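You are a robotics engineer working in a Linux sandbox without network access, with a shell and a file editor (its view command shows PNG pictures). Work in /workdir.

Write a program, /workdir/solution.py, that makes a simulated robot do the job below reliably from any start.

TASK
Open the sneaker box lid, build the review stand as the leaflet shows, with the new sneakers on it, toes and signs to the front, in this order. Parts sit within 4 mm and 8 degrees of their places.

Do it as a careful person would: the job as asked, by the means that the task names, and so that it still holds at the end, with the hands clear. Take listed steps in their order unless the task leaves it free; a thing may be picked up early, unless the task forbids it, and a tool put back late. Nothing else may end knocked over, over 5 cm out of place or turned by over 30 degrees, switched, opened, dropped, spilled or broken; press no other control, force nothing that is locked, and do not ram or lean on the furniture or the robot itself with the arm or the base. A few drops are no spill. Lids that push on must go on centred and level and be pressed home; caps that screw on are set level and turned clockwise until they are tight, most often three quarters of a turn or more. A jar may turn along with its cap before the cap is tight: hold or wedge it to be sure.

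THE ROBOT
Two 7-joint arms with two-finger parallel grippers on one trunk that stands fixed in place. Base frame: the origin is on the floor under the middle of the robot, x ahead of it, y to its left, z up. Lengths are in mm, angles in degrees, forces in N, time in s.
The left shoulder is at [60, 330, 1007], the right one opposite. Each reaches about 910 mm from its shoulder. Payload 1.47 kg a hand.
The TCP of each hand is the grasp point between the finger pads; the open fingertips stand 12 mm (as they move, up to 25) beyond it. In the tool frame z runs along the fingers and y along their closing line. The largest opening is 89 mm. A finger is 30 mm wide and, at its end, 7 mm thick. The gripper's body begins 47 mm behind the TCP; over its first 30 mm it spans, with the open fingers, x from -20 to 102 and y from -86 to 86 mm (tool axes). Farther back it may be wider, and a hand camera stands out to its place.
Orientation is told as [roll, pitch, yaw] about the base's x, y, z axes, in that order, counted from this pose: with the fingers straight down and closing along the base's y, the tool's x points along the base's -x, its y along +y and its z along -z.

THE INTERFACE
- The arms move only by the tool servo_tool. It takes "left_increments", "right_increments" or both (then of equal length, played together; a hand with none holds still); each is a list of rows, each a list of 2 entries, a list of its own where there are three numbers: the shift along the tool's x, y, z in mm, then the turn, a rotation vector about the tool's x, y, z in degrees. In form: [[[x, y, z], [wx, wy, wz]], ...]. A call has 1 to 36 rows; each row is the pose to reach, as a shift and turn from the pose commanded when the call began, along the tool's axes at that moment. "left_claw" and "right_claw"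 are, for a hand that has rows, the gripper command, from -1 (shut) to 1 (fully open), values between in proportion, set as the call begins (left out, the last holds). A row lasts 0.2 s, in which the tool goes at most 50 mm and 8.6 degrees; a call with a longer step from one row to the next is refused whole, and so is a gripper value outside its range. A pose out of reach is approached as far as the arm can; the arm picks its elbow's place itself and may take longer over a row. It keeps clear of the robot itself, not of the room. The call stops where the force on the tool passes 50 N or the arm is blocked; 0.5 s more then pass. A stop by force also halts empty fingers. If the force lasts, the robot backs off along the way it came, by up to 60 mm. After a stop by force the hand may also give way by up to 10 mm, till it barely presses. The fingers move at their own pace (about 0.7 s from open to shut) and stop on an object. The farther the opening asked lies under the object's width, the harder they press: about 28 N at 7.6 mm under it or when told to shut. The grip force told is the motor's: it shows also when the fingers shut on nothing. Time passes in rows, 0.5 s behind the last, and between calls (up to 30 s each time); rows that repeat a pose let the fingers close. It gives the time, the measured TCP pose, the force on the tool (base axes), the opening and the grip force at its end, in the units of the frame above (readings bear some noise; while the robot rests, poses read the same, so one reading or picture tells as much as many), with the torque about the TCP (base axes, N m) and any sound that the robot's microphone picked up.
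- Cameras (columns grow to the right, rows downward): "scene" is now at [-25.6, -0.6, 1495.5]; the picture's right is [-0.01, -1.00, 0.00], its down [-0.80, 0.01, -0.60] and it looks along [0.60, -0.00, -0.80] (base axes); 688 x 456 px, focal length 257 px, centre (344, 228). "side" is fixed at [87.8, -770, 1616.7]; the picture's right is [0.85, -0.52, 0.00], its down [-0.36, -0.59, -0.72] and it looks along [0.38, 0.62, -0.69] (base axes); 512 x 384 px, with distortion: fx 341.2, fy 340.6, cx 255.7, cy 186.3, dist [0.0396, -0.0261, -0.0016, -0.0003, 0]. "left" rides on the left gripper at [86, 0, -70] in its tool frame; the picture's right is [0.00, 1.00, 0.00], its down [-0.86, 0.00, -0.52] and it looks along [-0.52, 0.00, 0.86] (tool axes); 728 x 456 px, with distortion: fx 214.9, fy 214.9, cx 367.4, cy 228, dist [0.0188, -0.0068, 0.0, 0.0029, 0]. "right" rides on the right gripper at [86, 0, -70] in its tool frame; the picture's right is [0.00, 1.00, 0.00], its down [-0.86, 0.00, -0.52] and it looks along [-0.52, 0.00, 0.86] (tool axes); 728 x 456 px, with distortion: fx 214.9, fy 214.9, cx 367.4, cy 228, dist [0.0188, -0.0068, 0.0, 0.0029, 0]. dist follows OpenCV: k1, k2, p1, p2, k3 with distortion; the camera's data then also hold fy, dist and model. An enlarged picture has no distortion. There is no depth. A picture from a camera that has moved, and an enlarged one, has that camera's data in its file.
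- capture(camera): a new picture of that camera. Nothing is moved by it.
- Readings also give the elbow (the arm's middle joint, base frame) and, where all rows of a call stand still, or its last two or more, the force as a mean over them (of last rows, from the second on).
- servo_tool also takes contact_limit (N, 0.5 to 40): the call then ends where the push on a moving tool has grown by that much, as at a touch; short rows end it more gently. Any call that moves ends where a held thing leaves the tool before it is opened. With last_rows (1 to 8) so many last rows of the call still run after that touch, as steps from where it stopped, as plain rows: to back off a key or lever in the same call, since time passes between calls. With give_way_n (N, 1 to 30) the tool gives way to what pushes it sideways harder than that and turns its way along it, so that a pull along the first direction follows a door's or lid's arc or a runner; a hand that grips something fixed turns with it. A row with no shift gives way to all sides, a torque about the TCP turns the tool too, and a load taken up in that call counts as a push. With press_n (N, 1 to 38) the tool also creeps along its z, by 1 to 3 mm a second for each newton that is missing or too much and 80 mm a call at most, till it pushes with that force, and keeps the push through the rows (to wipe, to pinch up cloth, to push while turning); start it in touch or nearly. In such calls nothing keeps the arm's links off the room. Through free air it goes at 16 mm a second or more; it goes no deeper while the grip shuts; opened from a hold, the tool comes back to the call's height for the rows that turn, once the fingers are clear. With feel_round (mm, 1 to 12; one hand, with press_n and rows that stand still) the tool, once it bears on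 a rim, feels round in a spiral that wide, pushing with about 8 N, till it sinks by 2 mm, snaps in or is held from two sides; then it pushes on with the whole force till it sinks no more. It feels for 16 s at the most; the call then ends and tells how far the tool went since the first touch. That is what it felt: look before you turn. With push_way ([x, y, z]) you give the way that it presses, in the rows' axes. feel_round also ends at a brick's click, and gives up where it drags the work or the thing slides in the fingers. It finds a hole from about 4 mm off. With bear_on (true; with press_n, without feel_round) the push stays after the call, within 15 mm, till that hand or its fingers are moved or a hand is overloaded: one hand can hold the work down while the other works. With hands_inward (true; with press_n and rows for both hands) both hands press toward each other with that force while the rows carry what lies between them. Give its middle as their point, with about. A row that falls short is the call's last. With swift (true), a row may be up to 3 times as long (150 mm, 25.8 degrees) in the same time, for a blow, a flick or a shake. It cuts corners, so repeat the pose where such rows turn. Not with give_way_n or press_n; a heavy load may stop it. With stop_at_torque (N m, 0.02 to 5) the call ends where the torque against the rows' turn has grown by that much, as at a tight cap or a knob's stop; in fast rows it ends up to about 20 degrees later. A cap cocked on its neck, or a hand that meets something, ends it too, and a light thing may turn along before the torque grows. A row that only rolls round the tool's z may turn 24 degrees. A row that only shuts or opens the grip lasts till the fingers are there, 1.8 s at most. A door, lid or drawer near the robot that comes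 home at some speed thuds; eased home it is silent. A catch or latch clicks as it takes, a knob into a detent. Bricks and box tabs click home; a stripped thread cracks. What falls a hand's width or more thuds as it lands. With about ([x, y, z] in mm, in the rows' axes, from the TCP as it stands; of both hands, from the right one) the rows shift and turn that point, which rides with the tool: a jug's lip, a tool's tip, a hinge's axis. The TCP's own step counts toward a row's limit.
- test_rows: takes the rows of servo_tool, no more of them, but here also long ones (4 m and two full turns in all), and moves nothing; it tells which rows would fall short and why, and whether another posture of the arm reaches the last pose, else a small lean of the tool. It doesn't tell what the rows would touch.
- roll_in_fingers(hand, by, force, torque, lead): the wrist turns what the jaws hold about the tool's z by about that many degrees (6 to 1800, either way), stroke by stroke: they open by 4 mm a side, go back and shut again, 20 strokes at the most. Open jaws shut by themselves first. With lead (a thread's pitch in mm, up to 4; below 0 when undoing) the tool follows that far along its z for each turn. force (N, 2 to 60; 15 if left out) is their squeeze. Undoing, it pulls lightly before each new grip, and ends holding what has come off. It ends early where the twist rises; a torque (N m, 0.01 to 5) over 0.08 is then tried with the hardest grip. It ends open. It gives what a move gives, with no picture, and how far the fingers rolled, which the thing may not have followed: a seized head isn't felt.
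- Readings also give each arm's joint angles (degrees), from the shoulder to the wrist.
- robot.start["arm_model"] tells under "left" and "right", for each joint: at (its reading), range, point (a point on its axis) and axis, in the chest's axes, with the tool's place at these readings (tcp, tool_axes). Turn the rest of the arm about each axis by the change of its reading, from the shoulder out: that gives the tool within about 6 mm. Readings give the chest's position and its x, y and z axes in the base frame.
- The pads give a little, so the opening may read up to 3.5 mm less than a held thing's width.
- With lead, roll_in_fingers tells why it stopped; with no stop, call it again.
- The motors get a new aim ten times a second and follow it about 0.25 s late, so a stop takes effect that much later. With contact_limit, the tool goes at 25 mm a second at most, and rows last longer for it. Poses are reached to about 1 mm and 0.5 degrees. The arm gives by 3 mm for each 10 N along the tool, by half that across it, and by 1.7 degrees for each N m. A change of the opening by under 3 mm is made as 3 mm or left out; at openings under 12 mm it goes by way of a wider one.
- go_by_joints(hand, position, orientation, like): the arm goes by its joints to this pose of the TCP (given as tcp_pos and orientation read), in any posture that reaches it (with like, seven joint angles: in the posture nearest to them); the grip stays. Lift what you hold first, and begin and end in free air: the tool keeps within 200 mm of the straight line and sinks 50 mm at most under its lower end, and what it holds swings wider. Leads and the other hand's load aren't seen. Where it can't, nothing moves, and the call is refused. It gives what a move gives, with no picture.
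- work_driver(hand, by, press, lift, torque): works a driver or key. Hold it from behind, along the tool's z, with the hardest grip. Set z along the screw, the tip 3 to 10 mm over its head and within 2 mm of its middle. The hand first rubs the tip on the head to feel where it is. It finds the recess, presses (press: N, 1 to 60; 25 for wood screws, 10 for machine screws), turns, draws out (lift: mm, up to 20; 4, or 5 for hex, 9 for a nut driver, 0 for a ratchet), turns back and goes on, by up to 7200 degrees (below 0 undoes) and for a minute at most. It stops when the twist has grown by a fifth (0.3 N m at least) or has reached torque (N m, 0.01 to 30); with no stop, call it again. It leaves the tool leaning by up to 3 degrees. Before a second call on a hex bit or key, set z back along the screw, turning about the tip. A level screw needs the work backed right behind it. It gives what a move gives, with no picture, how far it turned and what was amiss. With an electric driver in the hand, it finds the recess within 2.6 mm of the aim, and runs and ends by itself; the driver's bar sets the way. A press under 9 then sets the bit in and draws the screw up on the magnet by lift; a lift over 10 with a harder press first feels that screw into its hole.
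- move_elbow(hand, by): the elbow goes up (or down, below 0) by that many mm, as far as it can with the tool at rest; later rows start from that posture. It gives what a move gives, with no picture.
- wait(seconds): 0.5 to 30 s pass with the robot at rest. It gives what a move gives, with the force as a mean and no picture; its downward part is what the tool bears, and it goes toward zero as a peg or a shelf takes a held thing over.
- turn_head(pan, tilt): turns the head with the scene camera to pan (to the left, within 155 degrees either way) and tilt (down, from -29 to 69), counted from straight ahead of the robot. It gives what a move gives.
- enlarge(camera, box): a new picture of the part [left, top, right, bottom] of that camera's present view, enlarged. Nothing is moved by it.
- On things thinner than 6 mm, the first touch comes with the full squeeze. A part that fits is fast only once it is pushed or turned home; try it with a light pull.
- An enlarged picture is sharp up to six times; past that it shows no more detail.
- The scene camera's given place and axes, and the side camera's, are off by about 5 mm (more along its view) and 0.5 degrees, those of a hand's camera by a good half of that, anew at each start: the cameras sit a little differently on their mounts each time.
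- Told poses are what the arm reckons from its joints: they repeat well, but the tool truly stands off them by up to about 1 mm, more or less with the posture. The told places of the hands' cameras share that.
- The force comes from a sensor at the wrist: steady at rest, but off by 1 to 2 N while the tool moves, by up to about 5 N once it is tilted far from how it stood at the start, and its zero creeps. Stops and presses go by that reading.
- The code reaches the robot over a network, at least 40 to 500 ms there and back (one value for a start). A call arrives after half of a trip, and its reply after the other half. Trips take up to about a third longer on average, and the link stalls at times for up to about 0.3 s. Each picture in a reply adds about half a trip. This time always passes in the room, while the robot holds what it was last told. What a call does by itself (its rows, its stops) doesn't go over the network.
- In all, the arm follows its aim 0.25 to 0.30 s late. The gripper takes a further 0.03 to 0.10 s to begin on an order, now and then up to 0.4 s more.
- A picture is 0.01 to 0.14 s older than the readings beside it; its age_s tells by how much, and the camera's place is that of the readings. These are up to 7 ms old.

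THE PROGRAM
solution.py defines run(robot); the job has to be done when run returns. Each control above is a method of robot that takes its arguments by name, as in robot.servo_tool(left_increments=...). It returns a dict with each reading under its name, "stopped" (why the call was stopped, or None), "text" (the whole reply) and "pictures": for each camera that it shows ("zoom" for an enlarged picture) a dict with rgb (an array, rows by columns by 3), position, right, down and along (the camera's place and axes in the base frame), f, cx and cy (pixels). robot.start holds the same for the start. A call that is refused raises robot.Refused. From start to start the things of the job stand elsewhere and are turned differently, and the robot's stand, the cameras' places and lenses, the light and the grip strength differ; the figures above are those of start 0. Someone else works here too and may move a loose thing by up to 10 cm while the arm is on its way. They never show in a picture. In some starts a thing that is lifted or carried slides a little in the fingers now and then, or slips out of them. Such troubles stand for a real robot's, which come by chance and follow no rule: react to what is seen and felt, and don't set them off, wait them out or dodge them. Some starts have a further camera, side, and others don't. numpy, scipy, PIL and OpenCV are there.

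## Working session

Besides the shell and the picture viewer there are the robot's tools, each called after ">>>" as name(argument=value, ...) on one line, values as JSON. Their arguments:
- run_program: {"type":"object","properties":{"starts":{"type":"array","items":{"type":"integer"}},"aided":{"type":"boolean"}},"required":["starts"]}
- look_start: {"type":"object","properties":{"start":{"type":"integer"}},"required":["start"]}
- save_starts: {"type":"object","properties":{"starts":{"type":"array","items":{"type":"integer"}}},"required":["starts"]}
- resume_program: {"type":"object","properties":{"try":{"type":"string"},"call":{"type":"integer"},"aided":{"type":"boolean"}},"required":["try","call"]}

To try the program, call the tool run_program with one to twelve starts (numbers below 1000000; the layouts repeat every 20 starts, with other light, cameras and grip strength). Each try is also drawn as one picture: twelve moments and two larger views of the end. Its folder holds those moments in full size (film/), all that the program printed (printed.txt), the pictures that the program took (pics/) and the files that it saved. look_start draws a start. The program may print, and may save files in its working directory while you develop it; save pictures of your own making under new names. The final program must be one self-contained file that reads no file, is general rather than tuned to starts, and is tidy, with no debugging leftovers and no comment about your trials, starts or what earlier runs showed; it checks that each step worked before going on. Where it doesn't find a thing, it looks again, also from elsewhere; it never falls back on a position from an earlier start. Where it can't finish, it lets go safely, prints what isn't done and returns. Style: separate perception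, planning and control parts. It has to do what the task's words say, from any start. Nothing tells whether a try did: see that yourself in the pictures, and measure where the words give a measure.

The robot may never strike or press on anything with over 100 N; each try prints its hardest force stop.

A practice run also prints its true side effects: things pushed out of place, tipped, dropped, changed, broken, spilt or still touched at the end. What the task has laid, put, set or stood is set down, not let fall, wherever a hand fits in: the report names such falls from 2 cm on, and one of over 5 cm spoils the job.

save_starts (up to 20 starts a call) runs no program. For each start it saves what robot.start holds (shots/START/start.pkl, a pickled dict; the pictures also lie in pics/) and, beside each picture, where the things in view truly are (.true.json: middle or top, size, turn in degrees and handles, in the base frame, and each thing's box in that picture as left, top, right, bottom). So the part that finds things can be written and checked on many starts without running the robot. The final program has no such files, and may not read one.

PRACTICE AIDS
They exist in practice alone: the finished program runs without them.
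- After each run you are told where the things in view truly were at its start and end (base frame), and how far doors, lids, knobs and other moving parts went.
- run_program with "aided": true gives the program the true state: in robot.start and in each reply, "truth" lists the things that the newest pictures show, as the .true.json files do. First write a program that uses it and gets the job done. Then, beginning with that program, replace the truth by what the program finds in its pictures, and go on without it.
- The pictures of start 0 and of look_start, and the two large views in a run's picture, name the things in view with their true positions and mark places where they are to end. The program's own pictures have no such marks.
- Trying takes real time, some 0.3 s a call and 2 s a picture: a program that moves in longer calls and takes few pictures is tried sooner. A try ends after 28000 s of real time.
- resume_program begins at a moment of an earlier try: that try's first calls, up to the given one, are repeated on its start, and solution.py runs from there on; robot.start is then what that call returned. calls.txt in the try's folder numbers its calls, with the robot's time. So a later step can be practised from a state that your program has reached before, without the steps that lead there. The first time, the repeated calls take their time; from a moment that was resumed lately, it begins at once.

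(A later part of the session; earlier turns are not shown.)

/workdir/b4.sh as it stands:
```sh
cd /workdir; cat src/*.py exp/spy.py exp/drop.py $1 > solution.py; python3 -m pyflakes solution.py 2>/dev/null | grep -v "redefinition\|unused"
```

```bash
cd /workdir && cat src/h_job.py
```

```text
# ======================================================================================
# The job: looking about
# ======================================================================================

class Scout:
    """Moves the cameras about to find things and to measure them."""

    ANGLES = ((-60, 15), (60, 15), (0, 40), (-90, 35), (90, 35), (0, 10))
    WORKSPACE = np.array([620.0, 0, 750])
    ZONES = ((50, -310, 0), (50, 30, 0), (50, 370, 0))
    PLAIN, PROVEN = 0.62, 0.55

    def __init__(self, eyes, world, planner, body):
        self.eyes, self.world, self.planner, self.body = eyes, world, planner, body

    def nearer_side(self, target):
        laden = [side for side, hand in self.body.hands.items() if hand.load]
        return laden[0] if laden else "left" if target[1] > 120 else "right"

    def view_from(self, side, target, distance, angles, half):
        hand = self.body.hands[side]
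        gap = None if hand.load else FULL_GAP
        tool = self.planner.viewpoint(side, target, distance, *angles, hand.points(gap))
        if tool is not None:
            self.body.go(side, tool, gap)
        return self.eyes.look(side, target, half)

    def rounds(self, target, half, side=None):
        """Yields views of a place, the head's and two of a hand's, and each time one from another angle."""
        side, views = side or self.nearer_side(target), []
        for angles in self.ANGLES:
            views = views[-1:] + [self.view_from(side, target, max(1.5 * half, 300), angles, half)]
            if len(views) == 2:
                yield views + [self.eyes.look("scene", target, half)]

    def find_fixture(self, kind, views, spots, height, headings, least):
        """The pose of a large thing: from the views at hand, or else from the hands' cameras as well."""
        places = np.c_[spots, np.full(len(spots), height)]
        for views in itertools.chain([views], self.rounds(self.WORKSPACE, 420)):
            fits = [fit for fit in self.world.fits(views, kind, places, [np.eye(4)], headings) if fit.score > least]
            if fits:
                return max(fits, key=lambda fit: fit.score * fit.count ** 0.5).frame
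        raise Hopeless(f"the {kind.name} is not to be seen")

    def calibrate(self, side):
        """Measures the base and the mount of a hand's camera together, starting from what each view tells alone."""
        base, mounts = self.world.of(BASE)[0], self.eyes.mounts
        for twist in (75, 60, 90):
            mounts.pop(side, None)
            views, spots = [], []
            for angles in ((twist, 5), (0, 15), (-twist, 5)):
                views.append(self.view_from(side, apply(base.frame, BASE_TOP * EZ), 320, angles, 200))
                self.world.track(views[-1:], base, 120)
                spots.append(base.frame[:2, 3])
            slopes = np.vstack([np.c_[np.eye(2), -view.told[:2, :2]] for view in views])
            spot, offset = np.linalg.lstsq(slopes, np.ravel(spots), rcond=0.05)[0].reshape(2, 2)
            starts = [(pose((*spot, BOARD_TOP), base.frame[:3, :3]), pose((*share * offset, depth)))
                      for share in (0, 1) for depth in (-5, 0, 5)]
            fit = fit_mount(views, BASE, self.world.screens(base), FLAT, starts)
            if fit.score > self.world.SURE:
                base.move(fit.frame)
                return views
        raise Hopeless("the base can't be measured")

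    def measure_fixtures(self, hand_views, head_views):
        """Measures the work board by a hand's views, the head's camera by the board and the base, and then the rest."""
        world, mounts = self.world, self.eyes.mounts
        ground = [thing for thing in world.things if thing.kind in GROUND]
        base, box, leaflet = (world.of(kind)[0] for kind in (BASE, BOX, LEAFLET))
        board = fit_about(hand_views, BOARD, ground[0].frame, world.screens(*ground), 7).frame
        for thing in ground:
            thing.frame = board
        both = Kind("base and board", joined([(BASE.shape, base.frame), (BOARD.shape, board)]))
        starts = [(np.eye(4), mount @ pose(rotation=rz(roll))) for mount in (np.eye(4), mounts.get("scene", np.eye(4)))
                  for roll in (-0.6, 0, 0.6)]
        fit_mount(head_views, both, world.screens(base, *ground), FIXED, starts)
        world.track(head_views[:1], box, 30)
        leaflet.frame = fit_about(hand_views + head_views[:1], LEAFLET, leaflet.frame, world.screens(leaflet), 14).frame

    def survey(self):
        world, mounts = self.world, self.eyes.mounts
        self.eyes.face(self.WORKSPACE)
        wide, spots = self.eyes.look("scene", self.WORKSPACE, 420), grid(range(330, 1001, 8), range(-450, 601, 8))
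        for kind, height, headings in ((BOX, BOARD_TOP, range(-40, 41, 5)), (BASE, BOARD_TOP, None), (LEAFLET, BOARD_TOP - 6, range(-30, 31, 3))):
            world.add(kind, self.find_fixture(kind, [wide], spots, height, headings, 0.35))
        base = world.of(BASE)[0]
        rough = base.frame
        views = self.calibrate("right")
        if apart(rough, base.frame)[0] < 40:
            mounts["scene"] = inverse(wide.told) @ base.frame @ inverse(rough) @ wide.frame
        spots = base.frame[:2, 3] + grid(range(-150, 151, 5), range(-330, 331, 5))
        board = self.find_fixture(BOARD, [wide], spots, BOARD_TOP, np.arange(-15, 15.1, 1), 0.2)
        for kind in GROUND:
            world.add(kind, board)
        for k, round_views in enumerate(self.rounds(apply(board, self.ZONES[0]), 260, "right")):
            if k == 0:
                self.measure_fixtures(views + round_views[:2], [wide, round_views[-1]])
                board = world.of(MAT)[0].frame
            places = world.floor(apply(board, grid(range(-180, 290, 3), range(-620, -40, 3), [0]))[:, :2])
            for kind, count in PARTS.items():
                if len(world.of(kind)) < count:
                    rests, tipping = kind.rests[:None if k else 2 if kind is SHORT_POST else 1], kind in (HEEL_REST, TOE_REST)
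                    frames = self.proven(round_views, kind, world.fits(round_views, kind, places, rests, tipping=tipping), tipping)
                    for frame in itertools.islice(frames, count - len(world.of(kind))):
                        world.add(kind, frame)
            if k == 2 or all(len(world.of(kind)) == count for kind, count in PARTS.items()):
                break
        for kind, count in PARTS.items():
            while len(world.of(kind)) < count:
                world.add(kind, self.search_table(kind))
        self.calibrate("left")

    def proven(self, views, kind, fits, tipping):
        """Yields the poses of the fits that lie free, and that are plain to see or else bear a closer look."""
        world = self.world
        for fit in fits[:5]:
            if fit.score > world.FAINT and world.is_free(kind, fit.frame):
                closer, doubt = views, world.doubt(kind, fit.frame) - kind.allowance
                if fit.score < self.PLAIN + doubt:
                    closer = views[:1] + self.glance(views[1].camera, apply(fit.frame, kind.shape.middle), kind.shape.radius + 25)
                    fit = world.settle(closer, kind, fit.frame, tipping=tipping).loosened()
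                if fit.score > self.PROVEN + doubt and world.is_free(kind, fit.frame):
                    yield facing(closer, kind, fit.frame, world.screens())

    def search(self, kind, centre, span):
        """Looks about a place from several angles; yields poses of parts that lie or lean there in any way."""
        places = self.world.floor(centre[:2] + grid(*[np.arange(-span, span + 1, 3)] * 2))
        rounds = self.rounds(centre + 0.3 * kind.shape.radius * EZ, span + 0.8 * kind.shape.radius)
        for views in itertools.islice(rounds, 3 if len(places) else 0):
            yield from self.proven(views, kind, self.world.fallen_fits(views, kind, places), True)

    def search_table(self, kind, first=()):
        """The pose of a part: out of a first search, or else from a look over the table, zone by zone."""
        zones = [self.search(kind, centre, 270) for centre in apply(self.world.of(MAT)[0].frame, self.ZONES)]
        for frame in itertools.chain(first, *zones):
            return frame
        raise Hopeless(f"a {kind.name} is not to be seen")

    def recover(self, thing, loose):
        """Finds a part that is no longer where it was, and the loose ones about it, which it may have struck."""
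        world = self.world
        world.unsure = {thing}
        for floor in world.of(BASE) + world.of(OPEN_BOX):
            if clearance(thing.middle[None], [floor], 100) < 100:
                self.relocate(floor)
        near = [other for other in loose if other is not thing and clearance(thing.middle[None], [other], 130) < 130]
        views = next(self.rounds(thing.middle, 200)) if near else []
        struck = [other for other in near if not world.still_there(views, other)]
        world.unsure.update(struck)
        thing.frame = self.search_table(thing.kind, self.search(thing.kind, thing.middle, 130))
        world.unsure.remove(thing)
        for other in struck:
            other.frame = next(self.search(other.kind, other.middle, 90), other.frame)
            world.unsure.remove(other)

    def relocate(self, thing):
        """Measures a large thing from above, and looks for it nearby if it has been moved."""
        if not any(self.world.track(views, thing, 130) for views in self.rounds(thing.middle, 250)):
            raise Hopeless(f"the {thing.kind.name} is not to be seen")

    def glance(self, side, target, half):
        """Views of a place by a hand, from where it stands, and by the head."""
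        return [self.eyes.look(camera, target, half) for camera in (side, "scene")]

    def on_base(self, views):
        """Measures the base by the hand's views and ties the head's view, the last, to it; tells whether it was seen."""
        base = self.world.of(BASE)[0]
        return any([self.world.confirm(views[:-1], base), self.world.tie(views[-1], base)])


# ======================================================================================
# The job: its steps
# ======================================================================================

class Job:
    """Placed holds the parts by their steps, and lost those that have to be found again."""

    TRIES, STROKES, HOVER = 15, 8, 34

    def __init__(self, robot):
        link = Link(robot)
        self.hands = {side: Hand(link, side) for side in SIDES}
        self.world = World()
        self.planner = Planner({side: hand.arm for side, hand in self.hands.items()}, self.world)
        self.body = Body(self.hands, self.planner)
        self.eyes = Eyes(link, self.hands)
        self.scout = Scout(self.eyes, self.world, self.planner, self.body)
        self.placed, self.lost = {}, []
        self.tries = collections.Counter()
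        self.opened = self.to_review = False

    @property
    def base(self):
        return self.world.of(BASE)[0]

    @property
    def loose(self):
        return [thing for thing in self.world.others(*self.placed.values()) if thing.kind.grips]

    def tasks(self):
        """What is still to do, the most pressing first, each with an action that brings it nearer."""
        for hand in self.hands.values():
            if hand.load:
                yield f"set down the {hand.load.kind.name}", functools.partial(self.free, hand)
        if self.lost:
            yield f"find the {self.lost[-1].kind.name}", self.find_lost
        if not self.opened:
            yield "open the lid", self.open_lid
        if self.to_review:
            yield "look the stand over", self.review
        steering = "turn the base to the front"
        has_handle = STEPS[0] in self.placed and not any(step.kind in SHOES for step in self.placed)
        if has_handle and self.tries[steering] < self.STROKES and self.planner.base_way(self.base):
            yield steering, self.face_front
        for step in STEPS:
            if step not in self.placed:
                yield f"place the {step.name}", functools.partial(self.mount, step)

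    def run(self):
        for hand in self.hands.values():
            hand.unwind()
        self.scout.survey()
        while task := next(self.tasks(), None):
            name, action = task
            self.tries[name] += 1
            if self.tries[name] > self.TRIES:
                raise Hopeless(f"could not {name}")
            try:
                action()
            except Trouble as trouble:
                print(f"trying to {name}: {trouble}")

    def undone(self):
        askew = self.placed and abs(wrap(heading(self.base.frame) - heading(self.world.of(MAT)[0].frame))) > 20
        return (["the lid"] * (not self.opened) + ["turning the stand to the front"] * bool(askew)
                + [f"the {step.name}" for step in STEPS if step not in self.placed])

    def finish(self):
        """Leaves both hands empty and out of the way."""
        for hand in self.hands.values():
            with contextlib.suppress(Trouble):
                if hand.load:
                    self.free(hand)
            with contextlib.suppress(Trouble):
                if hand.load:
                    hand.slide(raised(hand.frame, -300), 5, contact_limit=5)
                    self.release(hand)
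        with contextlib.suppress(Trouble):
            if self.planner.working:
                self.body.park(self.planner.working)

    def free(self, hand):
        """Notes a load that has slipped out, or sets down one that is still held."""
        if hand.grips(hand.grasp.width):
            hand.slide(raised(hand.frame, 30), 8)
            held = Move(0, hand.load, hand.side, hand.grasp.at(inverse(hand.hold)))
            move = self.planner.set_aside([held], self.world.things)
            self.stage(hand, move.place if move else hand.load.frame)
        else:
            thing = hand.let_go()
            thing.frame = raised(thing.frame, BOARD_TOP - thing.corners[:, 2].min())
            self.world.things.append(thing)
            self.lost.append(thing)
            self.to_review = bool(self.placed)
            hand.slide(raised(hand.frame, 60), 15)

    def find_lost(self):
        self.scout.recover(self.lost[-1], self.loose)
        self.lost.pop()

    def open_lid(self):
        """Leads the lid over its hinge; it counts as open once both sneakers are seen in the box."""
        if self.world.of(BOX):
            box = self.world.of(BOX)[0]
            self.scout.relocate(box)
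            side, path = self.planner.lid_stroke(box)
            hand, planned = self.body.go(side, path[0], LID_GAP, path[1:]), box.frame
            self.world.track([self.eyes.look("scene", box.middle, 260)], box, 110)
            if apart(planned, box.frame)[0] > 8:
                return
            stopped = hand.play(evenly([hand.frame] + path[:3], 5) + evenly(path[2:], 20))
            hand.slide(raised(hand.frame, 150) if not stopped else hand.frame @ pose(-60 * EZ))
            box.kind, box.riders = OPEN_BOX, [self.world.add(LID, box.frame @ pose(HINGE, rx(-LID_OPEN)))]
        box, most = self.world.of(OPEN_BOX)[0], 0
        for views in itertools.islice(self.scout.rounds(box.middle, 220), 3):
            self.world.track(views, box, 110)
            places = self.world.floor(apply(box.frame, grid(range(-30, 31, 3), range(-90, 91, 3), [0]))[:, :2])
            most = max(most, self.world.find_pair(views, places))
            if most == 2:
                box.riders += [self.world.of(kind)[0] for kind in SHOES]
                self.opened = True
                return
        if not most:
            self.world.remove(box.riders[0])
            box.kind = BOX

    def face_front(self):
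        """One stroke that turns or draws the base, with the score plate as its handle."""
        base, plate = self.base, self.placed[STEPS[0]]
        way = self.planner.base_way(base)
        pick, count = self.planner.base_stroke(base, plate, way)
        if pick is None:
            raise Trouble("no hand can lead the base")
        grip, planned = inverse(base.frame) @ raised(plate.frame @ pick.grasp.tool, 2), base.frame
        hand = self.body.go(pick.side, pick.grasp.hover(plate, plate.frame @ pick.grasp.tool), pick.grasp.opening)
        if self.world.track([self.eyes.look(pick.side, plate.middle, 130)], base) and apart(planned, base.frame)[0] < 6:
            self.grab(hand, pick)
            hand.play([frame @ grip for frame in way[:count]])
            hand.set_gap(pick.grasp.opening)
            base.move(laid(hand.frame @ inverse(grip), planned))
            hand.slide(raised(hand.frame, 70))
        self.scout.relocate(base)

    def seat_of(self, step):
        """A step's place: on the base, or on top of its post as that truly stands."""
        seat = self.base.frame @ step.seat
        if len(step.under) == 1:
            post = self.placed[step.under[0]]
            seat[:2, 3] = apply(post.frame, post.kind.shape.high[2] * EZ)[:2]
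        return seat

    def mount(self, step):
        """Makes one move toward getting a part into the step's seat."""
        choices = [thing for thing in self.loose if thing.kind is step.kind]
        if any(self.accept(step, thing) for thing in choices):
            return
        move, direct = self.planner.next_move(choices, self.seat_of(step), [thing for thing in self.loose if thing.kind in PARTS])
        if move is None:
            self.planner.banned.clear()
            self.lost += choices
            raise Trouble("no grasp fits")
        twin, tool = inverse(self.seat_of(step)) @ (move.onward or move).place, move.thing.frame @ move.grasp.tool
        try:
            hand = self.take(move)
            if hand and move.onward:
                hand = self.hand_over(hand, move)
            if hand and direct:
                self.insert(hand, step, twin)
                self.check(hand, step, move.thing)
            elif hand:
                self.stage(hand, move.place)
        except Trouble:
            self.planner.banned.append((move.side, tool))
            raise

    def miss(self, thing):
        self.lost.append(thing)
        self.world.mirages.append((thing.kind, thing.middle))

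    def grab(self, hand, move):
        tool = move.thing.frame @ move.grasp.tool
        try:
            hand.pinch(move.grasp.backed_off(tool, 40), tool, move.grasp)
        except Trouble:
            self.miss(move.thing)
            hand.set_gap(move.grasp.opening)
            hand.slide(move.grasp.hover(move.thing, tool), 10)
            raise

    def take(self, move):
        """Picks a part up after a last look; gives the hand, or nothing if the part wasn't where it was planned for."""
        thing, planned = move.thing, move.thing.frame
        tool = planned @ move.grasp.tool
        hand = self.body.go(move.side, move.grasp.hover(thing, tool), move.grasp.opening, [tool])
        if not self.world.track([self.eyes.look(move.side, thing.middle, thing.kind.shape.radius + 35)], thing, least=0.48):
            self.miss(thing)
            raise Trouble(f"the {thing.kind.name} is not seen where it was")
        if np.any(np.array(apart(planned, thing.frame)) > (6, 8)):
            return None
        self.grab(hand, move)
        self.world.remove(thing)
        hand.take_on(thing, move.grasp)
        hand.lift()
        return hand

    def hand_over(self, giver, move):
        """Holds the load out and lets the other hand take it; gives that hand."""
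        taker, kind = self.hands[move.onward.side], giver.load.kind
        self.body.go(giver.side, move.place @ move.grasp.tool)
        self.measure_hold(giver, self.scout.glance(giver.side, apply(move.place, kind.shape.middle), kind.shape.radius + 50))
        if room_between(giver.grasp.at(inverse(giver.hold)), move.onward.grasp) < 1.5:
            raise Trouble("it leaves the other hand no room")
        self.body.pass_on(giver, taker, move.onward.grasp)
        return taker

    def measure_hold(self, hand, views):
        kind = hand.load.kind
        for view in views:
            view.own = [screen for screen in view.own if screen[0] is not kind.shape]
        hold = self.world.fit_held(views, kind, hand.frame, hand.grasp)
        if hold is not None:
            hand.hold = inverse(hand.frame) @ facing(views, kind, hand.frame @ hold, self.world.screens(), 0.25)
            if apart(hold, hand.hold)[1] > 90:
                hand.grasp = hand.grasp.at(inverse(hand.hold) @ hold @ hand.grasp.tool)
                raise Trouble("its print shows that it is held the wrong way round")

    def insert(self, hand, step, twin):
        """Brings the load over its seat, measures both there, and sets it in."""
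        def goal():
            return self.seat_of(step) @ twin @ inverse(hand.hold)

        for attempt in range(4):
            aim = goal()
            self.body.go(hand.side, raised(aim, step.depth + self.HOVER), onward=[aim])
            views = self.scout.glance(hand.side, self.seat_of(step)[:3, 3] + 30 * EZ, 150)
            if not self.scout.on_base(views) and attempt == 0:
                self.scout.relocate(self.base)
                continue
            if len(step.under) == 1:
                self.track_step(views, step.under[0], self.placed[step.under[0]])
            self.measure_hold(hand, views)
            if np.any(np.array(apart(raised(aim, min(goal()[2, 3] - aim[2, 3], 0)), goal())) > (8, 8)):
                continue
            if step.kind in SHOES:
                short = shifted(goal(), -6 * self.base.frame[:3, 0])
                hand.travel(evenly([hand.frame, raised(short, step.depth + 10)], 8))
                hand.slide(raised(short, 5), 4, contact_limit=4)
            if hand.let_down(goal(), 0 if step.kind in SHOES else step.depth):
                self.release(hand)
                self.tries[step] += 1
                return
            self.scout.relocate(self.base)
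        raise Trouble("it does not go in")

    def stage(self, hand, place):
        """Sets the load down where it can wait."""
        goal = place @ inverse(hand.hold)
        in_rack = clearance(apply(place, hand.load.kind.skin), self.world.of(RACK)) < -3
        depth = in_rack * (HOLDER_DEPTH if hand.load.kind is PLATE else HOLE_DEPTH)
        self.body.go(hand.side, raised(goal, depth + self.HOVER), onward=[goal])
        self.measure_hold(hand, self.scout.glance(hand.side, place[:3, 3] + 30 * EZ, 120))
        if not hand.let_down(place @ inverse(hand.hold), depth):
            raise Trouble("it does not come to stand")
        thing = hand.load
        self.release(hand)
        thing.frame = laid(thing.frame, place)

    def release(self, hand):
        thing = hand.let_go()
        self.world.things.append(thing)
        hand.slide(hand.grasp.hover(thing, hand.frame), 10)

    def track_step(self, views, step, thing):
        return self.world.track_seated(views, thing, self.seat_of(step), step.play)

    def check(self, hand, step, thing):
        """Measures a part that has been set in: at a glance where that will do, and else from further angles."""
        half = max(thing.kind.shape.radius + 50, 130)
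        glances = [] if step.kind in SHOES else [self.scout.glance(hand.side, thing.middle, half)]
        seen = False
        for views in itertools.chain(glances, itertools.islice(self.scout.rounds(thing.middle, half, hand.side), 2)):
            self.scout.on_base(views)
            if self.track_step(views, step, thing):
                if self.accept(step, thing):
                    return
                if seen:
                    break
                seen = True
        if not seen:
            self.lost.append(thing)
        raise Trouble("it is not seen to sit right")

    def sits(self, step, thing):
        """The part's pose, turned to the twin that matches the step's seat, if it is near enough to that seat."""
        seat = self.seat_of(step)
        frame = min((thing.frame @ twin for twin in thing.kind.twins), key=lambda option: apart(option, seat)[1])
        shift = frame[:3, 3] - seat[:3, 3]
        allowed = min(2.4 + 0.3 * self.tries[step], 3.8) if step.kind in SHOES else 5
        return frame if np.hypot(*shift[:2]) < allowed and abs(shift[2]) < 4 and apart(frame, seat)[1] < 5 else None

    def accept(self, step, thing):
        """Counts a part as placed if it is known to sit in the step's seat."""
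        frame = self.sits(step, thing)
        if frame is not None:
            thing.frame, self.placed[step] = frame, thing
            self.base.riders.append(thing)
            self.planner.banned.clear()
            self.to_review = self.to_review or len(self.placed) == len(STEPS)
        return frame is not None

    def review(self):
        """Looks at the parts that bear no others; one that has left its place counts as loose again."""
        doubted = [step for step in self.placed if not any(step in other.under for other in self.placed)]
        for views in itertools.islice(self.scout.rounds(apply(self.base.frame, 110 * EZ), 230), 4):
            self.scout.on_base(views)
            doubted = [step for step in doubted if not self.track_step(views, step, self.placed[step])
                       or apart(self.placed[step].frame, self.seat_of(step))[0] > (4 if step.kind in SHOES else 5)]
            if not doubted:
                break
        for step in doubted:
            self.lost.append(self.placed.pop(step))
            self.base.riders.remove(self.lost[-1])
        self.to_review = bool(doubted and self.placed)


def run(robot):
    job = Job(robot)
    try:
        job.run()
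    except (Trouble, Hopeless) as trouble:
        print("given up:", trouble)
    job.finish()
    left = job.undone()
    print("not done: " + ", ".join(left) if left else "done: the box is open and the stand is built")
```

>>> run_program(starts=[130,134])

```text
start 130: the program ran to its end; ended at 802 s after 449 calls; force stops 0; side effects: none; picture: runs/031_start130/film.png
truly, at the start (base frame, mm): sneaker box lid middle [645.0, 321.0, 831.0], turned to -0.0 degrees (shut 0.0, open 165.0); stand base middle [608.0, 4.0, 728.0], turned 93.0 degrees; short stand post middle [833.0, -188.0, 735.0], turned 52.0 degrees; short stand post middle [760.0, -433.0, 741.0], turned 52.0 degrees; heel rest middle [630.0, -185.0, 735.0], turned -90.0 degrees; toe rest middle [552.0, -220.0, 732.0], turned -107.0 degrees; long stand post middle [763.0, -240.0, 761.0], turned -90.0 degrees; long stand post middle [763.0, -290.0, 761.0], turned -90.0 degrees; heel rest middle [630.0, -315.0, 735.0], turned -90.0 degrees; toe rest middle [532.0, -396.0, 732.0], turned -138.0 degrees; sign mast middle [763.0, -390.0, 811.0], turned -90.0 degrees; title sign middle [701.0, -225.0, 749.0], turned -90.0 degrees; score plate middle [697.0, -385.0, 738.0], turned -90.0 degrees
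truly, at the end (base frame, mm): sneaker box lid middle [648.0, 563.0, 872.0], turned to 165.0 degrees (shut 0.0, open 165.0); stand base middle [596.0, 40.0, 728.0], turned -93.0 degrees; short stand post middle [566.0, 103.0, 747.0], turned -93.0 degrees; short stand post middle [697.0, 97.0, 747.0], turned -3.0 degrees; heel rest middle [701.0, 96.0, 776.0], turned -93.0 degrees; toe rest middle [560.0, -20.0, 813.0], turned 87.0 degrees; right trail sneaker middle [599.0, 101.0, 826.0], turned 177.0 degrees; long stand post middle [560.0, -21.0, 767.0], turned -93.0 degrees; long stand post middle [691.0, -27.0, 767.0], turned -93.0 degrees; heel rest middle [695.0, -27.0, 816.0], turned -93.0 degrees; toe rest middle [565.0, 103.0, 773.0], turned -93.0 degrees; left trail sneaker middle [593.0, -23.0, 866.0], turned 178.0 degrees; sign mast middle [704.0, 34.0, 817.0], turned -93.0 degrees; title sign middle [704.0, 34.0, 930.0], turned -93.0 degrees; score plate middle [488.0, 45.0, 744.0], turned -93.0 degrees; sneaker box middle [645.0, 338.0, 775.0], turned -91.0 degrees
truly, parts that move: sneaker box lid turns from 0 (shut) to 165 (open) degrees: -0 at the start, -0 to 165 on the way, 165 at the end; left long carton flap turns from 0 (shut) to 160 (open) degrees: 0 at the start, 0 to 0 on the way, 0 at the end
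trying to place the front short post: it does not go in
done: the box is open and the stand is built

start 134: the program ran to its end; ended at 826 s after 452 calls; force stops 0; side effects: none; picture: runs/031_start134/film.png
truly, at the start (base frame, mm): sneaker box lid middle [645.0, 171.0, 831.0], turned to -0.0 degrees (shut 0.0, open 165.0); stand base middle [645.0, -110.0, 728.0], turned -90.0 degrees; short stand post middle [828.0, -385.0, 735.0], turned 100.0 degrees; short stand post middle [827.0, -515.0, 718.0], turned 15.0 degrees; heel rest middle [616.0, -309.0, 735.0], turned -95.0 degrees; toe rest middle [540.0, -340.0, 732.0], turned -90.0 degrees; long stand post middle [763.0, -390.0, 761.0], turned -90.0 degrees; long stand post middle [763.0, -440.0, 761.0], turned -90.0 degrees; heel rest middle [824.0, -569.0, 729.0], turned -84.0 degrees; toe rest middle [626.0, -574.0, 732.0], turned 8.0 degrees; sign mast middle [763.0, -540.0, 811.0], turned -90.0 degrees; title sign middle [701.0, -375.0, 749.0], turned -90.0 degrees; score plate middle [697.0, -535.0, 738.0], turned -90.0 degrees
truly, at the end (base frame, mm): sneaker box lid middle [646.0, 411.0, 872.0], turned to 165.0 degrees (shut 0.0, open 165.0); stand base middle [605.0, -110.0, 728.0], turned -90.0 degrees; short stand post middle [703.0, -47.0, 747.0], turned 90.0 degrees; short stand post middle [571.0, -48.0, 747.0], turned 0.0 degrees; heel rest middle [706.0, -172.0, 816.0], turned -90.0 degrees; toe rest middle [571.0, -172.0, 813.0], turned -90.0 degrees; right trail sneaker middle [602.0, -49.0, 826.0], turned -179.0 degrees; long stand post middle [571.0, -172.0, 767.0], turned 90.0 degrees; long stand post middle [703.0, -172.0, 767.0], turned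 -90.0 degrees; heel rest middle [706.0, -48.0, 776.0], turned -90.0 degrees; toe rest middle [570.0, -48.0, 773.0], turned -90.0 degrees; left trail sneaker middle [603.0, -172.0, 866.0], turned -177.0 degrees; sign mast middle [713.0, -110.0, 817.0], turned 0.0 degrees; title sign middle [713.0, -110.0, 930.0], turned -90.0 degrees; score plate middle [497.0, -110.0, 744.0], turned -90.0 degrees
truly, parts that move: sneaker box lid turns from 0 (shut) to 165 (open) degrees: -0 at the start, -0 to 165 on the way, 165 at the end; left long carton flap turns from 0 (shut) to 160 (open) degrees: 0 at the start, 0 to 0 on the way, 0 at the end; right long carton flap turns from 0 (shut) to 160 (open) degrees: 0 at the start, 0 to 0 on the way, 0 at the end
done: the box is open and the stand is built
```

View /workdir/runs/031_start130/film.png

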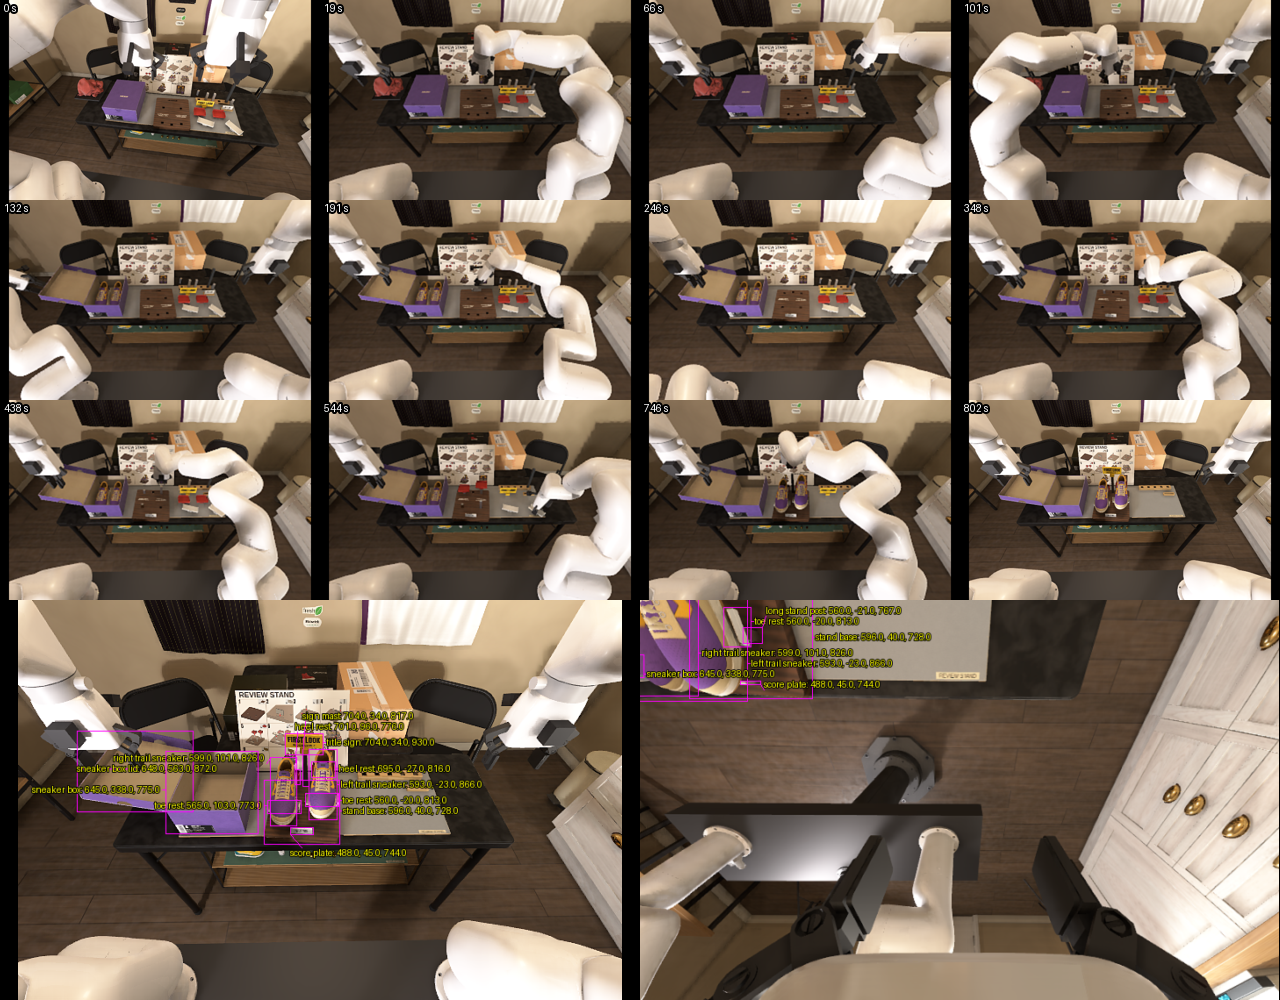

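```bash
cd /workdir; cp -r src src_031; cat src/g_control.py
```

```text
# ======================================================================================
# Control: the hands
# ======================================================================================

TOOL_AT_ZERO = np.diag([-1.0, 1.0, -1.0])


class Trouble(Exception):
    """A step did not go as it should."""


class Hopeless(Exception):
    """Trying again won't help."""


class Link:
    """The robot, with its newest readings."""

    def __init__(self, robot):
        self.robot, self.readings = robot, dict(robot.start)

    def call(self, name, **arguments):
        try:
            reply = getattr(self.robot, name)(**arguments)
        except self.robot.Refused as refusal:
            raise Trouble(f"the robot refused: {refusal}") from refusal
        self.readings.update({key: value for key, value in reply.items() if key != "pictures"})
        return reply


class Hand:
    """One arm with its gripper. The load is the part that it holds, the hold that part's pose in the tool's frame."""

    def __init__(self, link, side):
        self.link, self.side = link, side
        chest = pose(link.readings["chest position"], np.transpose(link.readings["chest axes"]))
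        self.arm = Arm(link.readings["arm_model"][side], chest)
        self.home = pose((400, np.copysign(400, self.arm.shoulder[1]), 1120), hand_axes(0))
        self.load = self.hold = self.grasp = None
        self.has_missed = False

    def reading(self, name):
        return np.array(self.link.readings[f"{self.side}_{name}"], float)

    @property
    def frame(self):
        axes = Rotation.from_euler("xyz", self.reading("orientation"), degrees=True).as_matrix()
        return pose(self.reading("tcp_pos"), axes @ TOOL_AT_ZERO)

    @property
    def gap(self):
        return float(np.clip(self.reading("finger_gap"), 0, FULL_GAP))

    def points(self, gap=None):
        """Points on the hand, as it is and at another opening, and on its load, which may slide down a little."""
        points = [hand_points(one) for one in {round(self.gap), round(self.gap if gap is None else gap)}]
        if self.load:
            points += [apply(self.hold, self.load.kind.skin) - slide * self.frame[2, :3] for slide in (0, 10)]
        return np.vstack(points)

    def grips(self, width):
        return max(width - 4.5, 1.2) < self.gap < width + 4

    def rows(self, path):
        back, rows, last = inverse(self.frame), [], np.zeros(3)
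        for frame in path:
            twist = turn_vector(back @ frame)
            last = min(twist, twist - 360 * unit(twist), key=lambda option: np.linalg.norm(option - last))
            rows.append([(back @ frame)[:3, 3].tolist(), last.tolist()])
        return {f"{self.side}_increments": rows}

    def play(self, path, gap=None, **options):
        """Runs through the poses; tells why the arm stopped, if it did."""
        if gap is not None:
            options[f"{self.side}_claw"] = float(np.clip(2 * gap / FULL_GAP - 1, -1, 1))
        while path:
            path = evenly([self.frame, path[0]], 49, 8.4) + path[1:]
            stopped = self.link.call("servo_tool", **self.rows(path[:36]), **options)["stopped"]
            if self.load and not self.grips(self.grasp.width):
                raise Trouble(f"the {self.load.kind.name} slipped out")
            if stopped:
                return stopped
            path = path[36:]
        return None

    def slide(self, goal, step=30.0, **options):
        return self.play(evenly([self.frame, goal], step) + [goal], **options)

    def travel(self, path, gap=None):
        """Runs through free air and settles on the last pose."""
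        stopped = self.play(path + path[-1:], gap)
        if not stopped and np.any(np.array(apart(self.frame, path[-1])) > (0.8, 0.5)):
            stopped = self.slide(path[-1])
        if stopped or np.any(np.array(apart(self.frame, path[-1])) > (4, 3)):
            raise Trouble(f"the {self.side} hand did not arrive: {stopped or 'out of reach'}")

    def can_follow(self, path):
        sparse = path[:-1][::len(path) // 35 + 1] + path[-1:]
        return not self.link.call("test_rows", **self.rows(sparse)).get(f"{self.side} hand would fall short")

    def unwind(self):
        """Goes home by the joints, into the plain posture there, if the robot finds a way."""
        joints = self.arm.solve([self.home])[0][0]
        if np.abs(joints - self.reading("joint angles")).max() > 20:
            orientation = Rotation.from_matrix(self.home[:3, :3] @ TOOL_AT_ZERO).as_euler("xyz", degrees=True)
            with contextlib.suppress(Trouble):
                self.link.call("go_by_joints", hand=self.side, position=self.home[:3, 3].tolist(),
                               orientation=orientation.tolist(), like=joints.tolist())

    def set_gap(self, gap):
        self.play([self.frame], gap)

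    def skimming(self, tool, width):
        """Touches the top that a thin part lies on; gives the pose in which the fingers, as they shut and stretch, just reach it."""
        stretch = np.ptp([apply(tool, hand_points(round(gap)))[:, 2].min() for gap in (self.gap, width)])
        touched = self.slide(raised(tool, -stretch - 8), 2.5, contact_limit=4)
        found = raised(self.frame, stretch)
        return found if touched and found[2, 3] < tool[2, 3] + 2.5 else tool

    def pinch(self, near, tool, grasp):
        """Comes by way of a near pose with open fingers, and shuts them on a part."""
        self.travel(evenly([self.frame, near], 20))
        if grasp.shallow:
            tool = self.skimming(tool, grasp.width)
        self.slide(tool, 5, contact_limit=5)
        if apart(self.frame, tool)[0] > 2.5:
            raise Trouble("the fingers met something on their way")
        self.set_gap(max(grasp.width - 12, 0) if grasp.shallow else 0)
        if not self.grips(grasp.width):
            raise Trouble(f"the fingers shut to {self.gap:.0f} mm instead of {grasp.width:.0f}")

    def take_on(self, thing, grasp):
        self.load, self.hold, self.grasp, self.has_missed = thing, inverse(grasp.tool), grasp, False

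    def lift(self):
        start, free, high = (raised(self.frame, height) for height in (0, 24, 45))
        self.travel(evenly([start, free], 4) + evenly([free, high], 10))

    def height_over(self, goal):
        return self.frame[2, 3] - goal[2, 3]

    def sink(self, goal):
        """Goes level to above the goal, and straight down until the load bears on something."""
        self.travel(evenly([self.frame, raised(goal, self.height_over(goal))], 8))
        self.push(goal)

    def push(self, goal):
        last = np.inf
        while 2.5 < self.height_over(goal) < last - 0.7:
            last = self.height_over(goal)
            self.slide(raised(self.frame, -14 - last), 2.5, contact_limit=6)

    def sound(self, goal, depth):
        """Touches down beside a hole to learn how low the load hangs; gives the goal as that corrects it."""
        beside = shifted(goal, 10 * unit(goal[:3, 1] * [1, 1, 0]) + depth * EZ)
        height = max(self.height_over(beside), 20)
        self.travel(evenly([self.frame, raised(self.frame, height - self.height_over(beside)), raised(beside, height)], 8))
        touched = self.slide(raised(beside, -45), 2.5, contact_limit=5)
        lower = self.height_over(beside) if touched else 0
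        self.hold = inverse(self.frame) @ raised(self.frame @ self.hold, -lower)
        self.slide(raised(self.frame, 10), 5)
        return raised(goal, lower)

    def let_down(self, goal, depth):
        """Lowers the load until it stands, in a hole of this depth; tells whether it does, and else lifts it again."""
        has_slid = apart(self.hold, inverse(self.grasp.tool))[0] > 5
        if depth and (self.has_missed or has_slid or self.load.kind in BARS):
            goal = self.sound(goal, depth)
        self.sink(goal)
        if depth and self.height_over(goal) > max(depth - 6, 7):
            self.play([self.frame] * 12, press_n=8, push_way=(-self.frame[2, :3]).tolist(), feel_round=5)
            self.push(goal)
        stands = self.height_over(goal) < (20 if self.has_missed and not depth else 7)
        if not stands:
            self.has_missed = True
            self.slide(raised(self.frame, depth + 20), 8)
        return stands

    def let_go(self):
        """Opens the fingers; gives back the part, in the pose that it had in them."""
        thing, self.load = self.load, None
        thing.frame = self.frame @ self.hold
        self.set_gap(self.grasp.opening)
        return thing


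class Body:
    """Both arms: one works while the other waits at its side."""

    def __init__(self, hands, planner):
        self.hands, self.planner = hands, planner

    def park(self, side):
        hand = self.hands[side]
        path = self.planner.route(side, hand.frame, hand.home, hand.points())
        if path and hand.can_follow(path):
            hand.travel(path)
        else:
            hand.slide(raised(hand.frame, max(1080 - hand.frame[2, 3], 0)))
        hand.unwind()
        self.planner.working = None

    @contextlib.contextmanager
    def beside(self, hand):
        """Leaves a laden arm where it is, as a thing to keep clear of, while the other one moves."""
        members = [(hand_shape(round(hand.gap)), hand.frame), (hand.load.kind.shape, hand.frame @ hand.hold),
                   (hand.arm.shape(hand.reading("joint angles")), np.eye(4))]
        standing, self.planner.working = [self.planner.world.add(Kind("arm", shape), frame) for shape, frame in members], None
        try:
            yield
        finally:
            self.planner.world.things, self.planner.working = self.planner.world.others(*standing), hand.side

    def withdraw(self, hand, path, holder):
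        """Takes an open hand along a path away from the part that the holder has, and parks it."""
        with self.beside(holder):
            hand.play(evenly([hand.frame] + path, 10))
            self.park(hand.side)

    def pass_on(self, giver, taker, grasp):
        """The taker comes for the part that the giver holds out; the hand that ends up empty withdraws."""
        part = giver.frame @ giver.hold
        coming, going = ([part @ tool for tool in one.path] for one in (grasp, giver.grasp.at(inverse(giver.hold))))
        with self.beside(giver):
            self.go(taker.side, coming[-1], grasp.opening, coming[-2::-1])
        try:
            taker.pinch(coming[2], coming[0], grasp)
        except Trouble:
            taker.set_gap(grasp.opening)
            self.withdraw(taker, coming[2:], giver)
            raise
        taker.take_on(giver.let_go(), grasp)
        self.withdraw(giver, going, taker)

    def go(self, side, goal, gap=None, onward=()):
        """Takes a hand to a pose, in a posture from which it can go on through the onward poses."""
        hand = self.hands[side]
        if self.planner.working not in (None, side):
            self.park(self.planner.working)
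        for _ in range(2):
            path = self.planner.route(side, hand.frame, goal, hand.points(gap))
            if path and hand.can_follow(path + list(onward)):
                self.planner.working = side
                hand.travel(path, gap)
                return hand
            self.park(side)
        raise Trouble(f"the {side} hand finds no way")
```

```bash
cd /workdir && sed -i 's/^SEED=0/SEED=1/' exp/drop.py && sh b4.sh && tail -3 solution.py
```

```text
(no output)
```

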